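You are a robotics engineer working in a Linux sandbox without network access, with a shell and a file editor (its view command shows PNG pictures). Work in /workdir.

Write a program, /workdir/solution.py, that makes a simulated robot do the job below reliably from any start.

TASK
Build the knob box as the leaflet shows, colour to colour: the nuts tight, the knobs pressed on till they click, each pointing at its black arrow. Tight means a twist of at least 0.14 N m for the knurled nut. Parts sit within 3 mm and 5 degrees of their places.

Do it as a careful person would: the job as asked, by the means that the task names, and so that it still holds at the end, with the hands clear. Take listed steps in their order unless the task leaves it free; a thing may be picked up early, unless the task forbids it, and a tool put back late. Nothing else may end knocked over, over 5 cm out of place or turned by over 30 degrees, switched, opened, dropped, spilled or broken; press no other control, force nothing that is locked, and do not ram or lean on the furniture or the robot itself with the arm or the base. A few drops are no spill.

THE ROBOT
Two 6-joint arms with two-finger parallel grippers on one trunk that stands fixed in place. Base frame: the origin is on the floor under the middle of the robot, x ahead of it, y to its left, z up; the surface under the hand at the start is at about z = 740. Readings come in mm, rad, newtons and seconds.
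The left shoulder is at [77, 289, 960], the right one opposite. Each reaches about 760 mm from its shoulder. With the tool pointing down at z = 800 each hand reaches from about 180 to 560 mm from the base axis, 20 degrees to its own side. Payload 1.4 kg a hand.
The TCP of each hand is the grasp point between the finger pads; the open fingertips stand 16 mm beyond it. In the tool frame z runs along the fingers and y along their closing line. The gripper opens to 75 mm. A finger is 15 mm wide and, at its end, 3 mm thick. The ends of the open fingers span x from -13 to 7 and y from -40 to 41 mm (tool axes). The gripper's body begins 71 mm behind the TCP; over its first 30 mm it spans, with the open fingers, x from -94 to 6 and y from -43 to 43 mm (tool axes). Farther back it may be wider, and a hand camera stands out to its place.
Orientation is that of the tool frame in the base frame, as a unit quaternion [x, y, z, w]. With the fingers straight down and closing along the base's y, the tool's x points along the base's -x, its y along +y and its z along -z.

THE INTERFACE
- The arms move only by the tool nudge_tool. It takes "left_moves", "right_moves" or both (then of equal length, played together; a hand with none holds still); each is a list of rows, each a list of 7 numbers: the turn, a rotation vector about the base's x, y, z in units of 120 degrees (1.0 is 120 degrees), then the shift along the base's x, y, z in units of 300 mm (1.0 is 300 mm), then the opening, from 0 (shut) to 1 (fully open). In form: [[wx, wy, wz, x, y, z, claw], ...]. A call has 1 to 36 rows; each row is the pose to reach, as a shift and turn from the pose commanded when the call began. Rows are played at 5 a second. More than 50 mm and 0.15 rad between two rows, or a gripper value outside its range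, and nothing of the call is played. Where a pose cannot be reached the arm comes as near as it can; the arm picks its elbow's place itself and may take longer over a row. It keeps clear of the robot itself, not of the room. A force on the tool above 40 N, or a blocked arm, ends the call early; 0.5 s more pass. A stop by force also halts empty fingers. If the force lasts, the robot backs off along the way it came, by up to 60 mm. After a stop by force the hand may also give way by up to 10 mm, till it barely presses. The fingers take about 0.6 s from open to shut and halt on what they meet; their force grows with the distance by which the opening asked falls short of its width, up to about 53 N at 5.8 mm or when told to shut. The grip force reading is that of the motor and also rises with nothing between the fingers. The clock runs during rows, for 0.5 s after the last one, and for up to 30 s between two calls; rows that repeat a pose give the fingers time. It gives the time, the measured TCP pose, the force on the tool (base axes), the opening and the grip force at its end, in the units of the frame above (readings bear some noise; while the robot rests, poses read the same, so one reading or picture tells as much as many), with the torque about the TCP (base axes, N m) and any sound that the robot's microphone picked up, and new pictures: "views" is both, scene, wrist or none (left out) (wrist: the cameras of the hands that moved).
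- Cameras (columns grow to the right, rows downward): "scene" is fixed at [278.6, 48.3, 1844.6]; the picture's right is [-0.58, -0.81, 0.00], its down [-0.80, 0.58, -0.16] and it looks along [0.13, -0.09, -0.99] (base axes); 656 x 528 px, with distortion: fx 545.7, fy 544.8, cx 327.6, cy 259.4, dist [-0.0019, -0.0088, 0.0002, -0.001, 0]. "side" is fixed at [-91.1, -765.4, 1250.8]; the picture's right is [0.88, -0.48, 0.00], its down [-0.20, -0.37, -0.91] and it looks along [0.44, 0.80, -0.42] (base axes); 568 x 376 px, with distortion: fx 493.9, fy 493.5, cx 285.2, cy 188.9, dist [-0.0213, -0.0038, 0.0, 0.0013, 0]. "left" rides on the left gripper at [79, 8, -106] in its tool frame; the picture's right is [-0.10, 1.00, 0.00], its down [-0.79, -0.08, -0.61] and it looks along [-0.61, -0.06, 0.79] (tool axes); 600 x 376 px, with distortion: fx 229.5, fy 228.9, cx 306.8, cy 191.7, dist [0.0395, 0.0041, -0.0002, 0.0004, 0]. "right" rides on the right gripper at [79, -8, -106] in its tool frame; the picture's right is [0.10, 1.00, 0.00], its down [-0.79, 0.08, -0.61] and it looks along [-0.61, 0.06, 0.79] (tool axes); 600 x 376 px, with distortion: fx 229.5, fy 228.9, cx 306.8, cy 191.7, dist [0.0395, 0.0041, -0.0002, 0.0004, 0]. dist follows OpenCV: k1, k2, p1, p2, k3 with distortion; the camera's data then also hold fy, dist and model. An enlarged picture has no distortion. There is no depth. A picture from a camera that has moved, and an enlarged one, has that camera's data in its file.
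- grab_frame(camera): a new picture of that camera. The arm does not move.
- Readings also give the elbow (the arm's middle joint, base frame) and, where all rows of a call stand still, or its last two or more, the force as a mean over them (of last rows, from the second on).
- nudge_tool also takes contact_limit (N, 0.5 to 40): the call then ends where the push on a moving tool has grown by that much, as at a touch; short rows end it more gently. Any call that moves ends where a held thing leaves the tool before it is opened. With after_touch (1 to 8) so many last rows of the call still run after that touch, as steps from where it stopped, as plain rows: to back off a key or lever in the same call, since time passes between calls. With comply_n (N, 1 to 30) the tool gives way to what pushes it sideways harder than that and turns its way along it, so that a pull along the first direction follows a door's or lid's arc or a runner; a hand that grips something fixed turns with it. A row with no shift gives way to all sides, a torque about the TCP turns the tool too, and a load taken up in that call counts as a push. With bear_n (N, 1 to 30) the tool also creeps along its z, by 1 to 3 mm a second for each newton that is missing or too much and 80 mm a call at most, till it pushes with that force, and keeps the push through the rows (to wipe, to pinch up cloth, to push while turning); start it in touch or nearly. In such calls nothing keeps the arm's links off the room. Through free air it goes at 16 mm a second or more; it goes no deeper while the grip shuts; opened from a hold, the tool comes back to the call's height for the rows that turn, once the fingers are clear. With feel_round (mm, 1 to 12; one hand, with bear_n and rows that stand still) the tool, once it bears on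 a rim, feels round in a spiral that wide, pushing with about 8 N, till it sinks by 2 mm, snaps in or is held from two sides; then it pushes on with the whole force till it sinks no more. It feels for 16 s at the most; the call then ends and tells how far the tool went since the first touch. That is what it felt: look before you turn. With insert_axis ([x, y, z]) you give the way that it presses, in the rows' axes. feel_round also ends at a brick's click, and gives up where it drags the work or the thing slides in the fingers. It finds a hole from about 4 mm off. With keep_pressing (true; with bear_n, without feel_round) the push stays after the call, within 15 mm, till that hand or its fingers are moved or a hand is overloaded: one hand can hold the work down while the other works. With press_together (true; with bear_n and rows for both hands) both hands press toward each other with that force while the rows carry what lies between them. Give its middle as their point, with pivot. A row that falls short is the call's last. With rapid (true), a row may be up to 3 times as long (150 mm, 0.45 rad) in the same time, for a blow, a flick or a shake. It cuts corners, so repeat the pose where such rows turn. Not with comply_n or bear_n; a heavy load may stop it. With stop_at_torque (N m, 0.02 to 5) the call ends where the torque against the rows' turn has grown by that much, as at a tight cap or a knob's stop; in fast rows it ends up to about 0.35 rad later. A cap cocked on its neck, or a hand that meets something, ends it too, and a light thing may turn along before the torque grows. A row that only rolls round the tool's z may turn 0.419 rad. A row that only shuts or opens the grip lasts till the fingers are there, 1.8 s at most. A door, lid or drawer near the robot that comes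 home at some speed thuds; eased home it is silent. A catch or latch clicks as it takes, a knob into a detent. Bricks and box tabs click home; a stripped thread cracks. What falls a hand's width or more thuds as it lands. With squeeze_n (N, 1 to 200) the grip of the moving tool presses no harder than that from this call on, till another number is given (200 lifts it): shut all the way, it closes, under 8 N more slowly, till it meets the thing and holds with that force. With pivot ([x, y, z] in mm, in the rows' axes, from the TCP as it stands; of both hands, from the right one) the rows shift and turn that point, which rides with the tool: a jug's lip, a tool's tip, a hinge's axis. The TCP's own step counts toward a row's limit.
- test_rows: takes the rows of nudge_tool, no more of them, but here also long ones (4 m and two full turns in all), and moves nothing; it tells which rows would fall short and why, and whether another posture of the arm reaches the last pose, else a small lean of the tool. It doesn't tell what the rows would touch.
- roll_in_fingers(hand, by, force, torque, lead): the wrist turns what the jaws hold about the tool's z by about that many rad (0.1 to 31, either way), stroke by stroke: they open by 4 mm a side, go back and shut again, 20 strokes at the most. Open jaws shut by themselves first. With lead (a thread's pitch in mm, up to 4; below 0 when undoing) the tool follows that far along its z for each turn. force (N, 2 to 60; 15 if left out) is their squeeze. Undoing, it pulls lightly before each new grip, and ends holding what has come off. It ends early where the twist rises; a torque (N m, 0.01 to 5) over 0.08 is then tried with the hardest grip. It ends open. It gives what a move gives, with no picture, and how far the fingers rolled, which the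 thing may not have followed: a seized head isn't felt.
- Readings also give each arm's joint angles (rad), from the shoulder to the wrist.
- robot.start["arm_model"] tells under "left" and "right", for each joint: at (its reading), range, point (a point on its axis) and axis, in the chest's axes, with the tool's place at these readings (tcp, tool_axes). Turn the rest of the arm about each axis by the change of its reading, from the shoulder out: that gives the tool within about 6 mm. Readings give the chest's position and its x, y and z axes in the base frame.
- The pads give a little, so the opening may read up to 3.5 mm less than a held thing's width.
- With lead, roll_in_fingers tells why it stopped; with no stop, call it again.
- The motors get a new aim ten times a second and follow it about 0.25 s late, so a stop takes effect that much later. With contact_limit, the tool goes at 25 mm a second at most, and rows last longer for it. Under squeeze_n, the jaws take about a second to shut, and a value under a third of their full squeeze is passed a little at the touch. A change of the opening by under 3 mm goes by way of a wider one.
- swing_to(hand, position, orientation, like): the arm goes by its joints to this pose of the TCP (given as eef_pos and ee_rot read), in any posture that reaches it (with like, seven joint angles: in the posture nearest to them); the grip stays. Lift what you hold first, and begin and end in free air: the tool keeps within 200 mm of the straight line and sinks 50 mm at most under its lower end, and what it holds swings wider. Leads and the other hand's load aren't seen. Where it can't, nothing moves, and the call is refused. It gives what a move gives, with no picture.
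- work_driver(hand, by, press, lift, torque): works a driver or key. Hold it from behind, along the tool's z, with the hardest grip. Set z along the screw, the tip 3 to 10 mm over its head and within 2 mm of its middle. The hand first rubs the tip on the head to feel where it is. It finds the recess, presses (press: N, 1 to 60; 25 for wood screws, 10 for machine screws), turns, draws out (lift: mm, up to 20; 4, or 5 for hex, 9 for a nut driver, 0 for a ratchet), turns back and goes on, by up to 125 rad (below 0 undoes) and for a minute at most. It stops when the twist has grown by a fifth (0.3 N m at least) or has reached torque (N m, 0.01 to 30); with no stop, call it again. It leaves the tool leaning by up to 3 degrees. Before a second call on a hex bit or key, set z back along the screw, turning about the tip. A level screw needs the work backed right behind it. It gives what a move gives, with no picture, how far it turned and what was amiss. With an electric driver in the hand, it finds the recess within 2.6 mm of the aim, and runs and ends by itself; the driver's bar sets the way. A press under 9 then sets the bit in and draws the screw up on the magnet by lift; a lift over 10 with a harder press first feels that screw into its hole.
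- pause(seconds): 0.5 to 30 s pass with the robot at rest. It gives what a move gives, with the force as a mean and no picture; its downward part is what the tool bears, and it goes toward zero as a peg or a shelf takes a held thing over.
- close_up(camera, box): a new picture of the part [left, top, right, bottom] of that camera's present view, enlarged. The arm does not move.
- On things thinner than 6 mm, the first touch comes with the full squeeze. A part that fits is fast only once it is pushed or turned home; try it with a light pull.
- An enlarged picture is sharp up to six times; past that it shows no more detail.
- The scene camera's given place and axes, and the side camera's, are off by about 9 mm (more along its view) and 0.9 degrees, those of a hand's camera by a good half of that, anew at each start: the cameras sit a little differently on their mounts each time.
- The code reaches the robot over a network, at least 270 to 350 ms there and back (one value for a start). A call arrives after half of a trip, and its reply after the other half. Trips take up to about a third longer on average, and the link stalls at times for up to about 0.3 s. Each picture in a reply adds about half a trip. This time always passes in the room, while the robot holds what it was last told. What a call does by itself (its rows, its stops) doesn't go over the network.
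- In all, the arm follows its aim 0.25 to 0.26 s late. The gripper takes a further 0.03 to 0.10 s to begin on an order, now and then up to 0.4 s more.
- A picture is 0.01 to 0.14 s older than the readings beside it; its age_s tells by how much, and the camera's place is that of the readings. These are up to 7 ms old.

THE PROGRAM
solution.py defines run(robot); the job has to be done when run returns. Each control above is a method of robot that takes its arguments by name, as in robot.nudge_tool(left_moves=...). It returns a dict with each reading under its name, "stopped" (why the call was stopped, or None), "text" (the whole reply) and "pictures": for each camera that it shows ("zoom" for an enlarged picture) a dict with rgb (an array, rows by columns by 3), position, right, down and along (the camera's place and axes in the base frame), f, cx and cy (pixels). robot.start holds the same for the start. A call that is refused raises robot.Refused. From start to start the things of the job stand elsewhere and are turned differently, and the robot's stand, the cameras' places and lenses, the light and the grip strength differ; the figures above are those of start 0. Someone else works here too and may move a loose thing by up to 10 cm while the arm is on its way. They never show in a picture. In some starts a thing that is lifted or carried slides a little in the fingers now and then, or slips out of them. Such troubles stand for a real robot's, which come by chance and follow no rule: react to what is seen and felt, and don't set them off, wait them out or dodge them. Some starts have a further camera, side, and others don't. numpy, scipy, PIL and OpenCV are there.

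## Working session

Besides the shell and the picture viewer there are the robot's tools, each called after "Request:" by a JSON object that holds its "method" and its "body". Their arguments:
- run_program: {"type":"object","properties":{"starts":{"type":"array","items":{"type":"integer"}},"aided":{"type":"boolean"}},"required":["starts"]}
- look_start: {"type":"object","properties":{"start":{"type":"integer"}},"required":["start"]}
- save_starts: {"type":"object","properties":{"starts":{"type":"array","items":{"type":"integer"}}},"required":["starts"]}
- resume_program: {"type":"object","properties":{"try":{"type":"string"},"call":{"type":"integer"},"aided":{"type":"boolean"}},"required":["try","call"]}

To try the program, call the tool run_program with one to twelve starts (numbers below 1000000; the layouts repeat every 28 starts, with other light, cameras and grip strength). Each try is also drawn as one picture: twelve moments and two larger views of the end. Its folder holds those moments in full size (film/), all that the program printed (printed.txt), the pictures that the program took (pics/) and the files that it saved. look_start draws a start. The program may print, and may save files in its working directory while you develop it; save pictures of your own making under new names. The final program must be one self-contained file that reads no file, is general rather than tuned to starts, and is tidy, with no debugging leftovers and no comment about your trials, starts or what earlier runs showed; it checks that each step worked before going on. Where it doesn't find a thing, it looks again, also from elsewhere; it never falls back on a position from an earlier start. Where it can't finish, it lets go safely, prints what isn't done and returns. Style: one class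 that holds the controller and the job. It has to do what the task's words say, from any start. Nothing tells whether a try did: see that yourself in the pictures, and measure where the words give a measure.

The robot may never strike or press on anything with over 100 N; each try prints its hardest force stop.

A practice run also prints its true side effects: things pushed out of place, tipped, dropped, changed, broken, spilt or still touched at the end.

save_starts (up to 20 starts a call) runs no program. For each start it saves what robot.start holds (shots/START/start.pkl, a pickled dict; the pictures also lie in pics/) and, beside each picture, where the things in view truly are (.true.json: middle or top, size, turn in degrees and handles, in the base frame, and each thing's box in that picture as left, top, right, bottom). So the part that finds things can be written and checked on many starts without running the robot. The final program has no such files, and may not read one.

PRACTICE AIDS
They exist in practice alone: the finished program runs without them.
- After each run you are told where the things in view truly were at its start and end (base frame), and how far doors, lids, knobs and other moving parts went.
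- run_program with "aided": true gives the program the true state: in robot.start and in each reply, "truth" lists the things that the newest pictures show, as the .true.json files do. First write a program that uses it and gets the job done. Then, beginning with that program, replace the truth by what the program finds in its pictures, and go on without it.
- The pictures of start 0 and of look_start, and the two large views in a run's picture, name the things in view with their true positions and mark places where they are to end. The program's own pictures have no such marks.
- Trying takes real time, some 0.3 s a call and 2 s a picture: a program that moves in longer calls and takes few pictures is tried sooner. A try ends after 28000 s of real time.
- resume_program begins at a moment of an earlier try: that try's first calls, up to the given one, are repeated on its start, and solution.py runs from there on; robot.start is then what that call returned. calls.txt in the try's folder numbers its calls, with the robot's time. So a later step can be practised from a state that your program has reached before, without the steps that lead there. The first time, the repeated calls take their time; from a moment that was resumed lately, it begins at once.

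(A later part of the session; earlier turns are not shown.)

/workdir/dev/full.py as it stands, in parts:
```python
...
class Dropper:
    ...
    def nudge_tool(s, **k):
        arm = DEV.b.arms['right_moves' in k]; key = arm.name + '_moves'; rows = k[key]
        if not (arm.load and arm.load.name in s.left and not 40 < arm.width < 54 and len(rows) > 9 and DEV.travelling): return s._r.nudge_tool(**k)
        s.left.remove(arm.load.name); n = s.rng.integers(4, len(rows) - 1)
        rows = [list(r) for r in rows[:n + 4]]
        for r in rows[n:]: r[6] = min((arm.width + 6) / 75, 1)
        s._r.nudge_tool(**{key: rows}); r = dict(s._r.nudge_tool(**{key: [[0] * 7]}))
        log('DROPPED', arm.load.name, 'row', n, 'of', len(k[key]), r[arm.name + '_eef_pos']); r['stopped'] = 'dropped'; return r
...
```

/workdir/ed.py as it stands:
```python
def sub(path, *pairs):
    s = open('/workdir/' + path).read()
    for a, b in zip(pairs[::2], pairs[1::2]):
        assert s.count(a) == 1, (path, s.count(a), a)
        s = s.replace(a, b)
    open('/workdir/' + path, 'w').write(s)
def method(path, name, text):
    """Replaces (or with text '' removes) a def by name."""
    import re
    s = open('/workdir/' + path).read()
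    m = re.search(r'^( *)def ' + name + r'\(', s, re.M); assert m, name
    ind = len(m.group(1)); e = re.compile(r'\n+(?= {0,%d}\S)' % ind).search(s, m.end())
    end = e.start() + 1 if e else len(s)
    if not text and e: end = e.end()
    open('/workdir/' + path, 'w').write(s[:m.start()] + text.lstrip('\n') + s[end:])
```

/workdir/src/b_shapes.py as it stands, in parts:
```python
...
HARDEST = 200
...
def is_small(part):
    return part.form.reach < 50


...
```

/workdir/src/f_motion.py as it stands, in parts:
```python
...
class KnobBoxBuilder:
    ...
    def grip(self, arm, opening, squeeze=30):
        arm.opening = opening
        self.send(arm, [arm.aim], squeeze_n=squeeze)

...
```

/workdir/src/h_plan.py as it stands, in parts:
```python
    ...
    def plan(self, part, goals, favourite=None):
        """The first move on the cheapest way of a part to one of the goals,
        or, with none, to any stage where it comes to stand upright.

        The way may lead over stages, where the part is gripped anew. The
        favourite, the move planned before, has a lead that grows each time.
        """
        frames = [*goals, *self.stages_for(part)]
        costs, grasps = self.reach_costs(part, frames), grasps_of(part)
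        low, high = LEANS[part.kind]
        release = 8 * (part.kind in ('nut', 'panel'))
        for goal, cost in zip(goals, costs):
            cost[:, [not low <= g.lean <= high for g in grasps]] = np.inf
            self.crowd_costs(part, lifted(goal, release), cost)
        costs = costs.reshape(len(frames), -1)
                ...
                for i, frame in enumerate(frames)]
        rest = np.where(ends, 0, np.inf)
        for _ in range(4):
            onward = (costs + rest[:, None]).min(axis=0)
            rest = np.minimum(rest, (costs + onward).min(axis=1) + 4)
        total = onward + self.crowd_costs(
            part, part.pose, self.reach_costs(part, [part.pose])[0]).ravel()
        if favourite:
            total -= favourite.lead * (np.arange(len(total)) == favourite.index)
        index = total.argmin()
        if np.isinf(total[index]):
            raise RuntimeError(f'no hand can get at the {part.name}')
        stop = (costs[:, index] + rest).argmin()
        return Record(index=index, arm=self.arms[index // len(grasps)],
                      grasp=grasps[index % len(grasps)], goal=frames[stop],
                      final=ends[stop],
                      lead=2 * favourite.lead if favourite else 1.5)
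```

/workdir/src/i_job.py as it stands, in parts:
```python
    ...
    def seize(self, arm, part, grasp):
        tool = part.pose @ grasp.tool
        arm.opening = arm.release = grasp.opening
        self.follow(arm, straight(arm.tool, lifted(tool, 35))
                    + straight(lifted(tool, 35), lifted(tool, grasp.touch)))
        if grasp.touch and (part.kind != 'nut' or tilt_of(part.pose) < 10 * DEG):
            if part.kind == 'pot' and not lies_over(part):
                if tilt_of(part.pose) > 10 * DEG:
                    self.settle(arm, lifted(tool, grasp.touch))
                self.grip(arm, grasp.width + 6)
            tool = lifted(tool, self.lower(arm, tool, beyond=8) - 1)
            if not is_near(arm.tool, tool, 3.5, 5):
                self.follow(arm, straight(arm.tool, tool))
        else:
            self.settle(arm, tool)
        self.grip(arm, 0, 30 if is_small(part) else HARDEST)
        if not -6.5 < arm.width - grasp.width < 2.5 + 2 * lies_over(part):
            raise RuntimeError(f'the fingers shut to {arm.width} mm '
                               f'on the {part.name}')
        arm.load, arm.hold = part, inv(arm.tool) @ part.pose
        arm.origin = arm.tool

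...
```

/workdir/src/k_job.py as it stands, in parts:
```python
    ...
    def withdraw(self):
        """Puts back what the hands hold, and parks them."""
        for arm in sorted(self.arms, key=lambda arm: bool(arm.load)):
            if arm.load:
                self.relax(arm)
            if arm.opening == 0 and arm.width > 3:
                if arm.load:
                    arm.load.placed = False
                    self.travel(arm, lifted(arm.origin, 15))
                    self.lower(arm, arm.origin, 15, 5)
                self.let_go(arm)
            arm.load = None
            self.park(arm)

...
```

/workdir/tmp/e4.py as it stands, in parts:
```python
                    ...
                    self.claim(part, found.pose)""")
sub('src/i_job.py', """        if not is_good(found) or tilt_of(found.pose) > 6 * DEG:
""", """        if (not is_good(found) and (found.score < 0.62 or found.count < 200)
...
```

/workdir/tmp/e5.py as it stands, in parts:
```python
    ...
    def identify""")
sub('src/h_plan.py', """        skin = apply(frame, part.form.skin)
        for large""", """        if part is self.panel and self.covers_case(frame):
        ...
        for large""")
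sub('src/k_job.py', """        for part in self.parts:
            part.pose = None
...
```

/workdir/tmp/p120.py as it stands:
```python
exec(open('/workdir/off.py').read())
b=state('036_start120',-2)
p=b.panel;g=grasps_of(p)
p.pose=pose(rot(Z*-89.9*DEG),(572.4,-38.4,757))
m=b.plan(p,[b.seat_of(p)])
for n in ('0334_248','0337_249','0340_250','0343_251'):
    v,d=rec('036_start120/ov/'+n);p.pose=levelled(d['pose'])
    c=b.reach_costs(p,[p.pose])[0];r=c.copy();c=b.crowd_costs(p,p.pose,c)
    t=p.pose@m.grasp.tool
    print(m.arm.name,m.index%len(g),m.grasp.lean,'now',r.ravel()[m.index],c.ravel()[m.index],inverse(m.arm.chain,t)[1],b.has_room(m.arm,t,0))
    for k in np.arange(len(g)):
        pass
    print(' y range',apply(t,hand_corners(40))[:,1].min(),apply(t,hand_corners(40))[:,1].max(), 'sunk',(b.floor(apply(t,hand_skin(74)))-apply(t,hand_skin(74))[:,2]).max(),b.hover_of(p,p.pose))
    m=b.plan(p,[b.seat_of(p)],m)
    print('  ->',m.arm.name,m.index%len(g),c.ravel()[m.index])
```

Request:
{"method": "run_program", "body": {"starts": [115,120,143,128,129,131], "aided": true}}

```text
start 115: the program ran to its end; ended at 1105 s after 574 calls; force stops 0; side effects: kb panel is still touched; picture: runs/037_start115/film.png
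truly, at the start (base frame, mm): knob box case middle [342.0, -25.0, 752.0], turned -90.0 degrees; red potentiometer middle [642.0, 73.0, 769.0], turned -60.0 degrees; yellow potentiometer middle [593.0, 223.0, 769.0], turned -163.0 degrees; green potentiometer middle [391.0, 209.0, 765.0], turned 110.0 degrees; blue potentiometer middle [602.0, 280.0, 769.0], turned 44.0 degrees; front panel middle [543.0, -35.0, 758.0], turned -90.0 degrees; knurled nut middle [450.0, 208.0, 753.0], turned 33.0 degrees; red knob middle [524.0, -288.0, 758.0], turned -121.0 degrees; knurled nut middle [526.0, 294.0, 753.0], turned 37.0 degrees; yellow knob middle [313.0, -181.0, 749.0], turned -134.0 degrees; knurled nut middle [466.0, -325.0, 753.0], turned 87.0 degrees; green knob middle [394.0, -214.0, 753.0], turned 95.0 degrees; knurled nut middle [519.0, -352.0, 753.0], turned 59.0 degrees; blue knob middle [503.0, -197.0, 758.0], turned -110.0 degrees; knob project board middle [555.0, -35.0, 748.0], turned -90.0 degrees
truly, at the end (base frame, mm): knob box case middle [342.0, -25.0, 752.0], turned -90.0 degrees; red potentiometer middle [343.0, 60.0, 770.0], turned -80.0 degrees; yellow potentiometer middle [349.0, -8.0, 763.0], turned -123.0 degrees; green potentiometer middle [341.0, -55.0, 770.0], turned -82.0 degrees; blue potentiometer middle [341.0, -109.0, 768.0], turned -90.0 degrees; front panel middle [232.0, -361.0, 807.0], turned -176.0 degrees; knurled nut middle [450.0, 208.0, 753.0], turned 33.0 degrees; red knob middle [524.0, -288.0, 758.0], turned -121.0 degrees; knurled nut middle [526.0, 294.0, 753.0], turned 37.0 degrees; yellow knob middle [313.0, -181.0, 749.0], turned -134.0 degrees; knurled nut middle [466.0, -325.0, 753.0], turned 87.0 degrees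; green knob middle [394.0, -214.0, 753.0], turned 95.0 degrees; knurled nut middle [519.0, -352.0, 753.0], turned 59.0 degrees; blue knob middle [503.0, -197.0, 758.0], turned -110.0 degrees; blue wiping cloth middle [525.0, -538.0, 754.0], its own corners [[651.0, -649.0, 741.0], [653.0, -458.0, 741.0], [401.0, -447.0, 741.0], [395.0, -606.0, 741.0]], 45% lying open
Mishap: dropped
Mishap: the panel is not where it was
Mishap: no hand can get at the panel
Mishap: the panel is not seen in its place
Mishap: the panel is not where it was
Mishap: the panel is not where it was
Not done: fitting the panel, fitting the red nut, fitting the yellow nut, fitting the green nut, fitting the blue nut, fitting the red knob, fitting the yellow knob, fitting the green knob, fitting the blue knob

start 120: the program ran to its end; ended at 611 s after 335 calls; force stops 0; side effects: none; picture: runs/037_start120/film.png
truly, at the start (base frame, mm): knob box case middle [413.0, 31.0, 757.0], turned -17.0 degrees; red potentiometer middle [625.0, 128.0, 769.0], turned 47.0 degrees; yellow potentiometer middle [439.0, 322.0, 763.0], turned -52.0 degrees; green potentiometer middle [693.0, -118.0, 769.0], turned -42.0 degrees; blue potentiometer middle [378.0, 152.0, 760.0], turned -142.0 degrees; front panel middle [593.0, -35.0, 758.0], turned -90.0 degrees; knurled nut middle [477.0, 265.0, 753.0], turned 92.0 degrees; red knob middle [593.0, -248.0, 758.0], turned -43.0 degrees; knurled nut middle [603.0, 304.0, 753.0], turned 162.0 degrees; yellow knob middle [507.0, -152.0, 758.0], turned 0.0 degrees; knurled nut middle [446.0, -321.0, 748.0], turned 160.0 degrees; green knob middle [485.0, -246.0, 758.0], turned 53.0 degrees; knurled nut middle [596.0, -369.0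, 753.0], turned 175.0 degrees; blue knob middle [553.0, -197.0, 758.0], turned -110.0 degrees; blue wiping cloth middle [575.0, -538.0, 754.0], its own corners [[701.0, -649.0, 741.0], [703.0, -458.0, 741.0], [451.0, -447.0, 741.0], [445.0, -606.0, 741.0]], 45% lying open
truly, at the end (base frame, mm): knob box case middle [344.0, 5.0, 752.0], turned -90.0 degrees; red potentiometer middle [341.0, 89.0, 768.0], turned -89.0 degrees; yellow potentiometer middle [342.0, 33.0, 768.0], turned -89.0 degrees; green potentiometer middle [342.0, -23.0, 768.0], turned -89.0 degrees; blue potentiometer middle [342.0, -79.0, 768.0], turned -89.0 degrees; front panel middle [343.0, 5.0, 765.0], turned -89.0 degrees; knurled nut middle [477.0, 265.0, 753.0], turned 92.0 degrees; red knob middle [593.0, -248.0, 758.0], turned -43.0 degrees; knurled nut middle [603.0, 304.0, 753.0], turned 162.0 degrees; yellow knob middle [507.0, -152.0, 758.0], turned 0.0 degrees; knurled nut middle [446.0, -321.0, 748.0], turned 160.0 degrees; green knob middle [485.0, -246.0, 758.0], turned 53.0 degrees; knurled nut middle [596.0, -369.0, 753.0], turned 175.0 degrees; blue knob middle [553.0, -197.0, 758.0], turned -110.0 degrees
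Mishap: dropped
The box is built.

start 143: the program ran to its end; ended at 494 s after 280 calls; force stops 0; side effects: none; picture: runs/037_start143/film.png
truly, at the start (base frame, mm): knob box case middle [342.0, -25.0, 752.0], turned -90.0 degrees; red potentiometer middle [642.0, 73.0, 769.0], turned -60.0 degrees; yellow potentiometer middle [593.0, 223.0, 769.0], turned -163.0 degrees; green potentiometer middle [391.0, 209.0, 765.0], turned 110.0 degrees; blue potentiometer middle [602.0, 280.0, 769.0], turned 44.0 degrees; front panel middle [543.0, -35.0, 758.0], turned -90.0 degrees; knurled nut middle [450.0, 208.0, 753.0], turned 33.0 degrees; red knob middle [524.0, -288.0, 758.0], turned -121.0 degrees; knurled nut middle [526.0, 294.0, 753.0], turned 37.0 degrees; yellow knob middle [313.0, -181.0, 749.0], turned -134.0 degrees; knurled nut middle [466.0, -325.0, 753.0], turned 87.0 degrees; green knob middle [394.0, -214.0, 753.0], turned 95.0 degrees; knurled nut middle [519.0, -352.0, 753.0], turned 59.0 degrees; blue knob middle [503.0, -197.0, 758.0], turned -110.0 degrees; knob project board middle [555.0, -35.0, 748.0], turned -90.0 degrees
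truly, at the end (base frame, mm): knob box case middle [342.0, -25.0, 752.0], turned -90.0 degrees; red potentiometer middle [340.0, 59.0, 768.0], turned -90.0 degrees; yellow potentiometer middle [340.0, 3.0, 768.0], turned -90.0 degrees; green potentiometer middle [341.0, -53.0, 768.0], turned -91.0 degrees; blue potentiometer middle [341.0, -109.0, 768.0], turned -91.0 degrees; front panel middle [342.0, -25.0, 765.0], turned -90.0 degrees; knurled nut middle [450.0, 208.0, 753.0], turned 33.0 degrees; red knob middle [524.0, -288.0, 758.0], turned -121.0 degrees; knurled nut middle [526.0, 294.0, 753.0], turned 37.0 degrees; yellow knob middle [313.0, -181.0, 749.0], turned -134.0 degrees; knurled nut middle [466.0, -325.0, 753.0], turned 87.0 degrees; green knob middle [394.0, -214.0, 753.0], turned 95.0 degrees; knurled nut middle [519.0, -352.0, 753.0], turned 59.0 degrees; blue knob middle [503.0, -197.0, 758.0], turned -110.0 degrees; blue wiping cloth middle [525.0, -538.0, 754.0], its own corners [[651.0, -649.0, 741.0], [653.0, -458.0, 741.0], [401.0, -447.0, 741.0], [395.0, -606.0, 741.0]], 45% lying open
Mishap: dropped
The box is built.

start 128: the program ran to its end; ended at 832 s after 455 calls; force stops 0; side effects: none; picture: runs/037_start128/film.png
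truly, at the start (base frame, mm): knob box case middle [414.0, 36.0, 757.0], turned 49.0 degrees; red potentiometer middle [663.0, -10.0, 769.0], turned 78.0 degrees; yellow potentiometer middle [477.0, 316.0, 769.0], turned -156.0 degrees; green potentiometer middle [395.0, 178.0, 760.0], turned -13.0 degrees; blue potentiometer middle [584.0, 348.0, 769.0], turned -93.0 degrees; front panel middle [593.0, 15.0, 758.0], turned -90.0 degrees; knurled nut middle [448.0, 371.0, 748.0], turned -95.0 degrees; red knob middle [553.0, -205.0, 758.0], turned -55.0 degrees; knurled nut middle [604.0, 305.0, 753.0], turned 73.0 degrees; yellow knob middle [392.0, -118.0, 749.0], turned 64.0 degrees; knurled nut middle [538.0, -280.0, 753.0], turned 19.0 degrees; green knob middle [464.0, -191.0, 758.0], turned 3.0 degrees; knurled nut middle [597.0, -233.0, 753.0], turned -46.0 degrees; blue knob middle [553.0, -147.0, 758.0], turned -110.0 degrees; blue wiping cloth middle [575.0, -488.0, 754.0], its own corners [[701.0, -599.0, 741.0], [703.0, -408.0, 741.0], [451.0, -397.0, 741.0], [445.0, -556.0, 741.0]], 45% lying open; knob project board middle [605.0, 15.0, 748.0], turned -90.0 degrees
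truly, at the end (base frame, mm): knob box case middle [350.0, 2.0, 752.0], turned -91.0 degrees; red potentiometer middle [349.0, 86.0, 768.0], turned -91.0 degrees; yellow potentiometer middle [348.0, 30.0, 768.0], turned -90.0 degrees; green potentiometer middle [348.0, -26.0, 768.0], turned -90.0 degrees; blue potentiometer middle [347.0, -82.0, 768.0], turned -90.0 degrees; front panel middle [350.0, 1.0, 765.0], turned -91.0 degrees; knurled nut middle [448.0, 371.0, 748.0], turned -95.0 degrees; red knob middle [553.0, -205.0, 758.0], turned -55.0 degrees; knurled nut middle [604.0, 305.0, 753.0], turned 73.0 degrees; yellow knob middle [336.0, -217.0, 749.0], turned 58.0 degrees; knurled nut middle [538.0, -280.0, 753.0], turned 19.0 degrees; green knob middle [464.0, -191.0, 758.0], turned 3.0 degrees; knurled nut middle [597.0, -233.0, 753.0], turned -46.0 degrees; blue knob middle [553.0, -147.0, 758.0], turned -110.0 degrees; blue wiping cloth middle [575.0, -488.0, 754.0], its own corners [[701.0, -599.0, 741.0], [703.0, -408.0, 741.0], [451.0, -397.0, 741.0], [445.0, -556.0, 741.0]], 45% lying open
Mishap: stopped in row 1 (left hand): the held thing left the tool; the commanded pose is now the measured one
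Mishap: dropped
Mishap: the panel looks different each time
Mishap: stopped in row 8 (right hand): the held thing left the tool; the commanded pose is now the measured one
Mishap: stopped in row 11 (left hand): the held thing left the tool; the commanded pose is now the measured one
Mishap: stopped in row 8 (left hand): the held thing left the tool; the commanded pose is now the measured one
The box is built.

start 129: the program ran to its end; ended at 488 s after 265 calls; force stops 0; side effects: none; picture: runs/037_start129/film.png
truly, at the start (base frame, mm): knob box case middle [415.0, 56.0, 757.0], turned -49.0 degrees; red potentiometer middle [662.0, 295.0, 769.0], turned 76.0 degrees; yellow potentiometer middle [607.0, 347.0, 769.0], turned 159.0 degrees; green potentiometer middle [366.0, 199.0, 760.0], turned -170.0 degrees; blue potentiometer middle [463.0, 231.0, 769.0], turned -32.0 degrees; front panel middle [593.0, 15.0, 758.0], turned -90.0 degrees; knurled nut middle [375.0, 269.0, 744.0], turned -176.0 degrees; red knob middle [616.0, -209.0, 758.0], turned 77.0 degrees; knurled nut middle [530.0, 305.0, 753.0], turned -179.0 degrees; yellow knob middle [472.0, -156.0, 758.0], turned -20.0 degrees; knurled nut middle [445.0, -265.0, 748.0], turned 94.0 degrees; green knob middle [467.0, -209.0, 758.0], turned 128.0 degrees; knurled nut middle [598.0, -311.0, 753.0], turned 149.0 degrees; blue knob middle [594.0, -138.0, 758.0], turned -179.0 degrees; blue wiping cloth middle [575.0, -488.0, 754.0], its own corners [[701.0, -599.0, 741.0], [703.0, -408.0, 741.0], [451.0, -397.0, 741.0], [445.0, -556.0, 741.0]], 45% lying open; knob project board middle [605.0, 15.0, 748.0], turned -90.0 degrees
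truly, at the end (base frame, mm): knob box case middle [338.0, -2.0, 752.0], turned -91.0 degrees; red potentiometer middle [338.0, 82.0, 768.0], turned -91.0 degrees; yellow potentiometer middle [337.0, 26.0, 768.0], turned -92.0 degrees; green potentiometer middle [336.0, -30.0, 768.0], turned -92.0 degrees; blue potentiometer middle [335.0, -86.0, 768.0], turned -92.0 degrees; front panel middle [339.0, -3.0, 765.0], turned -91.0 degrees; knurled nut middle [375.0, 269.0, 744.0], turned -176.0 degrees; red knob middle [616.0, -209.0, 758.0], turned 77.0 degrees; knurled nut middle [530.0, 305.0, 753.0], turned -179.0 degrees; yellow knob middle [472.0, -156.0, 758.0], turned -20.0 degrees; knurled nut middle [445.0, -265.0, 748.0], turned 94.0 degrees; green knob middle [467.0, -209.0, 758.0], turned 128.0 degrees; knurled nut middle [598.0, -311.0, 753.0], turned 149.0 degrees; blue knob middle [594.0, -138.0, 758.0], turned -179.0 degrees; blue wiping cloth middle [575.0, -488.0, 754.0], its own corners [[701.0, -599.0, 741.0], [703.0, -408.0, 741.0], [451.0, -397.0, 741.0], [445.0, -556.0, 741.0]], 45% lying open
Mishap: dropped
The box is built.

start 131: the program ran to its end; ended at 517 s after 278 calls; force stops 0; side effects: none; picture: runs/037_start131/film.png
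truly, at the start (base frame, mm): knob box case middle [356.0, 81.0, 756.0], turned 114.0 degrees; red potentiometer middle [638.0, 170.0, 769.0], turned 41.0 degrees; yellow potentiometer middle [410.0, 446.0, 760.0], turned 148.0 degrees; green potentiometer middle [561.0, 368.0, 769.0], turned 144.0 degrees; blue potentiometer middle [287.0, 247.0, 760.0], turned 178.0 degrees; front panel middle [543.0, 65.0, 758.0], turned -90.0 degrees; knurled nut middle [460.0, 343.0, 753.0], turned -90.0 degrees; red knob middle [542.0, -176.0, 758.0], turned -143.0 degrees; knurled nut middle [610.0, 300.0, 753.0], turned -106.0 degrees; yellow knob middle [464.0, -23.0, 758.0], turned 168.0 degrees; knurled nut middle [399.0, -219.0, 749.0], turned 10.0 degrees; green knob middle [416.0, -161.0, 758.0], turned 60.0 degrees; knurled nut middle [533.0, -237.0, 753.0], turned 5.0 degrees; blue knob middle [583.0, -115.0, 758.0], turned -80.0 degrees; blue wiping cloth middle [525.0, -438.0, 754.0], its own corners [[651.0, -549.0, 741.0], [653.0, -358.0, 741.0], [401.0, -347.0, 741.0], [395.0, -505.0, 741.0]], 45% lying open; knob project board middle [555.0, 65.0, 748.0], turned -90.0 degrees
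truly, at the end (base frame, mm): knob box case middle [347.0, 5.0, 752.0], turned -91.0 degrees; red potentiometer middle [346.0, 89.0, 768.0], turned -90.0 degrees; yellow potentiometer middle [346.0, 33.0, 768.0], turned -90.0 degrees; green potentiometer middle [346.0, -23.0, 768.0], turned -90.0 degrees; blue potentiometer middle [346.0, -79.0, 768.0], turned -90.0 degrees; front panel middle [348.0, 6.0, 765.0], turned -90.0 degrees; knurled nut middle [460.0, 343.0, 753.0], turned -90.0 degrees; red knob middle [542.0, -176.0, 758.0], turned -143.0 degrees; knurled nut middle [610.0, 300.0, 753.0], turned -106.0 degrees; yellow knob middle [464.0, -23.0, 758.0], turned 168.0 degrees; knurled nut middle [399.0, -219.0, 749.0], turned 10.0 degrees; green knob middle [416.0, -161.0, 758.0], turned 60.0 degrees; knurled nut middle [533.0, -237.0, 753.0], turned 5.0 degrees; blue knob middle [583.0, -115.0, 758.0], turned -80.0 degrees; blue wiping cloth middle [525.0, -438.0, 754.0], its own corners [[651.0, -549.0, 741.0], [653.0, -358.0, 741.0], [401.0, -347.0, 741.0], [395.0, -505.0, 741.0]], 45% lying open
Mishap: dropped
The box is built.
```

```bash
cd /workdir && grep -n "DROPPED" -A400 runs/037_start115/log.txt | grep -vE "travel|withdraw|survey $|site_case|line_up" | cut -c1-210 | head -90
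```

```text
173:[226 404]   DROPPED panel row 14 of 16 [336.5, -41.7, 827.4]
175-[227 406] PRINT Mishap: dropped
184-[294 533] SURVEY case 337 -23 y-90 t2; panel 371 -35 y-92 t48; red nut 514 -351 y0 t0; yellow nut 446 210 y0 t8; green nut 521 296 y-0 t0; blue nut 461 -324 y-0 t0; red knob 519 -287 y-120 t1; yellow knob 3
185-[294 533] CHECK 64 calls BAD front panel [223.0, -331.0, 915.0] t90 off 365 t48; ok green knob [394.0, -214.0, 753.0] t27; BAD front panel [222.0, -331.0, 915.0] t90 off 366 t48; BAD front panel [222.0, -33
187-[294 533] relocate panel
188-[294 533]  pick panel 
189-[294 533]   plan panel right lean 45 w 48 final True [516.9 -33.9 757. ] yaw-90.0 tilt0.0
191-[296 545]   find 0296_200 panel s0.15 m0.30 n534 t0.02 d [-1.6 28.7 21.  -4.6  0.6 -1. ] [369.8  -5.9 782.6] yaw-95.0 tilt48.3 0.4s
192-[296 545]   find 0296_201 panel s0.21 m0.35 n534 t0.02 d [ -2.1 -30.6  26.3  10.5   3.6   8. ] [369.3 -65.1 787.9] yaw-79.2 tilt51.8 1.2s
193-[296 545]   ERR pick the panel is not where it was
194-[296 545] PRINT Mishap: the panel is not where it was
200-[352 586] SURVEY case 337 -23 y-90 t2; panel 378 -223 y92 t53; red nut 514 -351 y0 t0; yellow nut 446 209 y-120 t9; green nut 521 296 y0 t1; blue nut 461 -324 y-0 t0; red knob 519 -287 y-120 t1; yellow knob
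201-[352 586] CHECK 55 calls BAD front panel [229.0, -329.0, 835.0] t88 off 196 t53; ok green knob [394.0, -214.0, 753.0] t27; BAD front panel [230.0, -329.0, 835.0] t88 off 195 t53
203-[352 586] fit_in panel
204-[352 586]  pick panel 
205-[352 586]    ERR plan no hand can get at the panel
206-[352 586] PRINT Mishap: no hand can get at the panel
215-[436 780] SURVEY case 337 -23 y-90 t2; panel NONE; red nut 514 -351 y0 t0; yellow nut 446 209 y-0 t8; green nut 521 296 y-0 t1; blue nut 461 -324 y0 t0; red knob 519 -287 y-120 t1; yellow knob 308 -181 y-13
216-[436 780] CHECK 82 calls BAD front panel [231.0, -329.0, 835.0] t88 off 999; ok green knob [394.0, -214.0, 753.0] t27; BAD front panel [231.0, -329.0, 834.0] t88 off 999; BAD front panel [231.0, -330.0, 834
218-[436 780] watch left
220-[438 824]  find 0438_405 panel s0.56 m0.39 n104 t0.11 d [ -1.4  -1.9 -17.7  -4.3  12.   -0.7] [335.8 -25.2 748.2] yaw-90.6 tilt13.7 0.6s
221-[438 824]  find 0438_406 panel s0.48 m0.51 n164 t0.22 d [ -1.7   0.2 -12.9   1.   12.5   0.6] [335.4 -23.1 752.9] yaw-89.3 tilt14.0 1.9s
222-[438 824]  ERR sits_right the panel is not seen in its place
223-[438 824] PRINT Mishap: the panel is not seen in its place
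229-[491 861] SURVEY case 337 -23 y-90 t2; panel 208 -376 y-141 t54; red nut 514 -351 y-0 t0; yellow nut 446 209 y0 t8; green nut 521 296 y-0 t0; blue nut 461 -324 y0 t0; red knob 519 -287 y-120 t1; yellow knob
230-[491 861] CHECK 52 calls BAD front panel [228.0, -361.0, 809.0] t36 off 47 t54; ok green knob [394.0, -214.0, 753.0] t27; BAD front panel [228.0, -361.0, 808.0] t36 off 46 t54; BAD front panel [229.0, -361.
232-[491 861] fit_in panel
233-[491 861]  pick panel 
234-[491 861]   plan panel right lean 45 w 48 final False [516.9 -33.9 757. ] yaw-90.0 tilt0.0
237-[494 929]   find 0494_483 panel s0.17 m0.17 n508 t0.09 d [20.4  1.8 11.4 -3.7 -1.4  0.4] [ 228.6 -374.5  779.6] yaw-141.5 tilt50.7 0.2s
238-[494 929]   find 0494_484 panel s0.18 m0.13 n495 t0.06 d [16.9  0.5 19.   2.8 -4.   2.4] [ 225.2 -375.7  787.3] yaw-136.5 tilt54.5 0.5s
239-[494 929]   ERR pick the panel is not where it was
240-[494 929] PRINT Mishap: the panel is not where it was
248-[571 1058] SURVEY case 337 -23 y-90 t2; panel 375 23 y-91 t48; red nut 446 210 y0 t8; yellow nut 514 -351 y0 t0; green nut 521 296 y0 t0; blue nut 461 -324 y0 t0; red knob 519 -287 y-120 t1; yellow knob 308
249-[571 1058] CHECK 76 calls BAD front panel [229.0, -361.0, 808.0] t36 off 413 t48; ok green knob [394.0, -214.0, 753.0] t27; BAD front panel [230.0, -361.0, 808.0] t35 off 412 t48; BAD front panel [231.0, -3
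251-[571 1058] fit_in panel
252-[571 1058]  pick panel 
253-[571 1058]   plan panel left lean 45 w 48 final False [516.9 -33.9 757. ] yaw-90.0 tilt0.0
255-[573 1098]   find 0573_589 panel s0.18 m0.31 n535 t0.02 d [ -4.9 -20.7  18.1   1.5   0.2  -0.6] [370.1   1.8 784.5] yaw-91.4 tilt48.4 0.4s
256-[573 1098]   find 0573_590 panel s0.40 m0.57 n537 t0.01 d [ 4.2 16.4 12.2  2.9 10.9 -0.5] [379.2  38.9 778.6] yaw-90.5 tilt59.0 1.5s
257-[573 1098]   ERR pick the panel is not where it was
258-[573 1098] PRINT Mishap: the panel is not where it was
262-[574 1105] PRINT Not done: fitting the panel, fitting the red nut, fitting the yellow nut, fitting the green nut, fitting the blue nut, fitting the red knob, fitting the yellow knob, fitting the green knob,
263-[574 1105] END
```

```bash
cd /workdir && grep -n "DROPPED" -A400 runs/037_start128/log.txt | grep -E "DROPPED|SURVEY|CHECK|plan|grip|PRINT|lower|find.*panel" | cut -c1-170 | head -70
```

```text
235:[275 490]   DROPPED panel row 7 of 17 [430.0, 26.3, 844.7]
237-[276 491] PRINT Mishap: dropped
242-[290 499] SURVEY case 345 1 y-90 t1; panel 559 -2 y-90 t1; red nut 442 370 y-122 t29; yellow nut 595 -232 y-0 t0; green nut 536 -280 y0 t0; blue nut 598 306 y0 t0; re
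243-[290 499] CHECK 11 calls ok red nut [448.0, 371.0, 748.0] t28
247-[290 499]   plan panel left lean 40 w 58 final True [345.3   0.7 765. ] yaw-90.2 tilt1.2
249-[292 522]   find 0292_173 panel s0.90 m0.83 n438 t0.33 d [-1.6 -2.9 -0.9  0.   0.2 -0.2] [557.7  -4.4 756.1] yaw-90.3 tilt0.3 0.3s
250-[292 522]   plan panel right lean 40 w 58 final True [345.3   0.7 765. ] yaw-90.2 tilt1.2
253-[296 535]   find 0296_174 panel s0.90 m0.81 n471 t0.21 d [ 0.6  3.7 -0.1 -0.1 -0.4  0.5] [558.3  -0.8 756. ] yaw-89.9 tilt0.5 0.5s
254-[296 535]   plan panel right lean 40 w 58 final True [345.3   0.7 765. ] yaw-90.2 tilt1.2
256-[298 540]   find 0298_175 panel s0.91 m0.85 n434 t0.33 d [ 0.1  0.3 -0.3 -0.1 -0.4  0.1] [558.4  -0.5 755.7] yaw-89.8 tilt0.4 0.3s
257-[298 540]   plan panel left lean 40 w 58 final True [345.3   0.7 765. ] yaw-90.2 tilt1.2
260-[301 551]   find 0301_176 panel s0.89 m0.86 n447 t0.37 d [-0.1 -2.5  0.2 -0.1 -0.4 -0.5] [558.3  -3.  755.9] yaw-90.2 tilt0.4 0.3s
261-[301 551]   plan panel right lean 40 w 58 final True [345.3   0.7 765. ] yaw-90.2 tilt1.2
264-[304 562]   find 0304_177 panel s0.91 m0.83 n436 t0.32 d [ 0.1  3.   0.1 -0.1 -0.4  0.3] [558.5  -0.  756. ] yaw-89.9 tilt0.4 0.3s
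266-[304 562] PRINT Mishap: the panel looks different each time
270-[316 568] SURVEY case 345 1 y-90 t1; panel 559 -2 y-90 t1; red nut 442 370 y-122 t29; yellow nut 595 -232 y-0 t0; green nut 536 -280 y-0 t0; blue nut 598 306 y0 t1; r
271-[316 568] CHECK 11 calls ok red nut [448.0, 371.0, 748.0] t28
275-[316 568]   plan panel left lean 40 w 58 final True [345.3   0.7 764.9] yaw-90.2 tilt1.2
277-[318 589]   find 0318_205 panel s0.90 m0.88 n450 t0.38 d [-0.9 -1.5 -0.2 -0.   0.2 -0.2] [558.4  -3.  756.8] yaw-90.4 tilt0.3 0.3s
278-[318 589]   plan panel right lean 40 w 58 final True [345.3   0.7 764.9] yaw-90.2 tilt1.2
281-[321 600]   find 0321_206 panel s0.91 m0.85 n441 t0.32 d [-0.4  2.2 -1.9 -0.2 -0.2  0.4] [558.   -0.8 754.8] yaw-90.0 tilt0.2 0.3s
282-[321 600]   plan panel right lean 40 w 58 final True [345.3   0.7 764.9] yaw-90.2 tilt1.2
284-[323 606]   grip right (0, 200) 57.3 F [-2.7 -1.3  1.1]
290-[327 614] PRINT Mishap: stopped in row 8 (right hand): the held thing left the tool; the commanded pose is now the measured one
295-[341 622] SURVEY case 345 1 y-90 t1; panel 550 -5 y-91 t15; red nut 442 370 y-122 t29; yellow nut 595 -232 y-0 t1; green nut 536 -280 y-0 t0; blue nut 598 306 y0 t1; 
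296-[341 622] CHECK 11 calls ok panel [554.0, -5.0, 758.0] t14; ok red nut [448.0, 371.0, 748.0] t28
300-[341 622]   plan panel left lean 45 w 48 final False [567.7  15.7 757. ] yaw-89.6 tilt0.0
302-[343 644]   find 0343_235 panel s0.90 m0.94 n540 t0.35 d [-1.7 -1.7  0.5  0.4  0.5  0.7] [548.5  -6.3 757.8] yaw-90.0 tilt14.0 0.5s
303-[343 644]   plan panel left lean 45 w 48 final False [567.7  15.7 757. ] yaw-89.6 tilt0.0
304-[349 654]   lower [-4.3  2.   3.2] (-2.7 1.8 z-1.2 F2) (-0.6 -1.2 z-2.9 F1) (0.1 -1.8 z-3.8 F-0) (1.4 -1.8 z-4.5 F2) (1.4 -1.8 z-5.0 F4) rot [0.2 0.6 0.2]
305-[350 656]   grip left (0, 200) 44.8 F [-3.4  1.4  3.6]
309-[352 660] PRINT Mishap: stopped in row 11 (left hand): the held thing left the tool; the commanded pose is now the measured one
313-[365 665] SURVEY case 345 1 y-90 t1; panel 550 -4 y-91 t14; red nut 442 370 y-122 t29; yellow nut 595 -232 y-0 t0; green nut 536 -280 y0 t0; blue nut 598 306 y0 t0; r
314-[365 665] CHECK 11 calls ok panel [554.0, -5.0, 758.0] t14; ok red nut [448.0, 371.0, 748.0] t28
318-[365 665]   plan panel left lean 45 w 48 final False [567.7  15.7 757. ] yaw-89.6 tilt0.0
320-[367 686]   find 0367_263 panel s0.90 m0.92 n540 t0.33 d [-1.6 -1.8  1.   0.3  0.3  0.5] [548.7  -5.6 757.9] yaw-90.4 tilt13.8 0.4s
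321-[367 686]   plan panel left lean 45 w 48 final False [567.7  15.7 757. ] yaw-89.6 tilt0.0
322-[375 698]   lower [-2.7 -0.2  2.8] (-1.9 -1.4 z-0.2 F2) (-0.6 -0.4 z-3.3 F2) (1.3 -1.4 z-4.7 F1) (0.7 -2.2 z-4.8 F2) (1.2 -1.9 z-4.9 F2) (1.4 -1.9 z-5.2 F3) (1.5 -2.0
323-[376 699]   grip left (0, 200) 44.8 F [-2.7  0.   4.1]
326-[386 712]   lower [-0.7  1.7  6. ] (0.1 1.4 z3.7 F1) (0.5 0.3 z3.2 F0) (2.6 -0.9 z3.1 F1) (3.7 -0.1 z2.1 F2) (4.4 1.0 z2.1 F1) (3.8 0.2 z2.1 F2) (4.0 0.1 z1.8 F3) (3.
327-[388 715]   grip left (53.25,) 52.8 F [-0.   0.5  0.1]
329-[389 716]   plan panel left lean 40 w 58 final True [345.3   0.7 764.5] yaw-90.3 tilt1.1
331-[392 724]   find 0392_264 panel s0.89 m0.90 n507 t0.38 d [ 5.  -1.6 -1.4  0.  -0.  -0.3] [572.7  14.1 755.6] yaw-89.8 tilt0.0 0.4s
332-[392 724]   plan panel left lean 40 w 58 final True [345.3   0.7 764.5] yaw-90.3 tilt1.1
334-[394 728]   find 0394_265 panel s0.89 m0.83 n442 t0.34 d [ 0.1 -1.5  0.4 -0.1 -0.3 -0. ] [572.8  12.6 756. ] yaw-89.9 tilt0.3 0.4s
335-[394 728]   plan panel left lean 40 w 58 final True [345.3   0.7 764.5] yaw-90.3 tilt1.1
337-[398 736]   grip left (0, 200) 57.0 F [-3.1  1.2  1.3]
343-[402 744] PRINT Mishap: stopped in row 8 (left hand): the held thing left the tool; the commanded pose is now the measured one
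348-[417 752] SURVEY case 345 1 y-90 t1; panel 565 18 y-91 t0; red nut 442 370 y-0 t27; yellow nut 595 -232 y-0 t0; green nut 536 -280 y0 t0; blue nut 598 306 y-0 t1; red
349-[417 752] CHECK 12 calls ok red nut [448.0, 371.0, 748.0] t28
353-[417 752]   plan panel left lean 40 w 58 final True [345.3   0.7 765. ] yaw-90.2 tilt1.2
355-[419 773]   find 0419_291 panel s0.89 m0.90 n510 t0.39 d [-1.4 -1.5 -1.1 -0.1  0.3 -0.3] [564.   16.7 755.9] yaw-91.0 tilt0.2 0.3s
356-[419 773]   plan panel left lean 40 w 58 final True [345.3   0.7 765. ] yaw-90.2 tilt1.2
358-[426 784]   grip left (0, 200) 57.3 F [ 0.4 -0.2  0.5]
363-[430 792]   find 0430_293 panel s0.94 m0.92 n370 t0.39 d [-2.7 -1.8 -4.5 -0.5  0.6  0.4] [339.8  -0.1 803.4] yaw-89.7 tilt2.3 0.3s
365-[443 806]  lower [-2.3  3.6 45.6] (1.7 0.8 z43.0 F-0) (1.3 1.2 z36.2 F-0) (1.1 1.1 z33.2 F-0) (0.2 1.0 z29.6 F-0) (-0.1 0.6 z26.9 F-0) (-0.7 -0.1 z24.1 F1) (-0.4 -0.2
367-[448 818]  lower [0.  2.5 5.8] (1.5 2.5 z5.5 F1) (1.5 1.2 z5.5 F3) (1.4 1.0 z5.3 F5) rot [-0.   0.2 -0.4]
368-[450 820]  grip left (74,) 74.2 F [ 0.4 -0.2  0.1]
369-[452 822]  find 0452_294 panel s0.92 m0.91 n464 t0.42 d [ 1.   0.8  0.3 -0.6  0.6  0.3] [343.3  -3.2 758.8] yaw-89.8 tilt0.9 0.4s
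376-[455 832] PRINT The box is built.
```

```bash
cd /workdir && export OMP_NUM_THREADS=1 OPENBLAS_NUM_THREADS=1 && grep -n "opening" src/*.py | cut -c1-150 && python3 - <<'E'
from ed import sub
sub('src/i_job.py','''        self.grip(arm, 0, 30 if is_small(part) else HARDEST)
''','''        if is_small(part):
            self.grip(arm, 0)
        else:
            # Fingers told to shut would flip a slipping panel and pinch it flat.
            self.grip(arm, grasp.width - 12, HARDEST)
''')
sub('src/k_job.py',"if arm.opening == 0 and arm.width > 3:","if arm.width > arm.opening + 3:")
sub('src/h_plan.py','''            total -= favourite.lead * (np.arange(len(total)) == favourite.index)
''','''            total -= favourite.lead * (np.arange(len(total)) == favourite.index)
            total.reshape(2, -1)[int(favourite.arm.side < 0)] -= favourite.lead / 2
''','''        favourite, the move planned before, has a lead that grows each time.
''','''        favourite, the move planned before, and its arm have a lead that
        grows each time.
''')
sub('dev/full.py',"{key: [[0] * 7]}","{key: [[0] * 6 + [arm.opening / 75]]}")
E
python3 tmp/p120.py | grep -v range; CAP=3000 DROPS="'panel'," ./mk "mount panel"
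```

```text
src/b_shapes.py:212:    return Record(tool=tool, width=width, opening=min(width + spare, OPEN),
src/f_motion.py:53:        arm.side, arm.opening, arm.load, arm.hold = side, OPEN, None, None
src/f_motion.py:119:                          np.full(len(steps), arm.opening / OPEN)]
src/f_motion.py:159:    def grip(self, arm, opening, squeeze=30):
src/f_motion.py:160:        arm.opening = opening
src/f_motion.py:173:    def travel(self, arm, goal, opening=None):
src/f_motion.py:179:            if opening not in (None, arm.opening):
src/f_motion.py:189:        arm.opening = opening or arm.opening
src/h_plan.py:46:        lowest = (tools[..., 2, :3] @ hand_corners(grasps[-1].opening).T
src/h_plan.py:72:                          for width in (grasp.opening, grasp.width + 2.5))
src/i_job.py:67:            self.travel(arm, lifted(tool, 45), max(move.grasp.opening, 45))
src/i_job.py:77:        arm.opening = arm.release = grasp.opening
src/k_job.py:62:            if arm.opening == 0 and arm.width > 3:
right 453 40 now inf inf 0.16667187096972022 True
  -> right 456 9.818826579076587
right 456 45 now 8.939272640093554 9.554433220014664 0.24343124220256473 True
  -> right 456 9.554433220014664
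right 456 45 now 9.356474115918132 9.946321785836371 0.21318189613611696 True
  -> right 456 9.946321785836371
right 456 45 now 8.960441666201831 9.493900021557765 0.24202791819822378 True
  -> right 456 9.493900021557765
2243 solution.py
```

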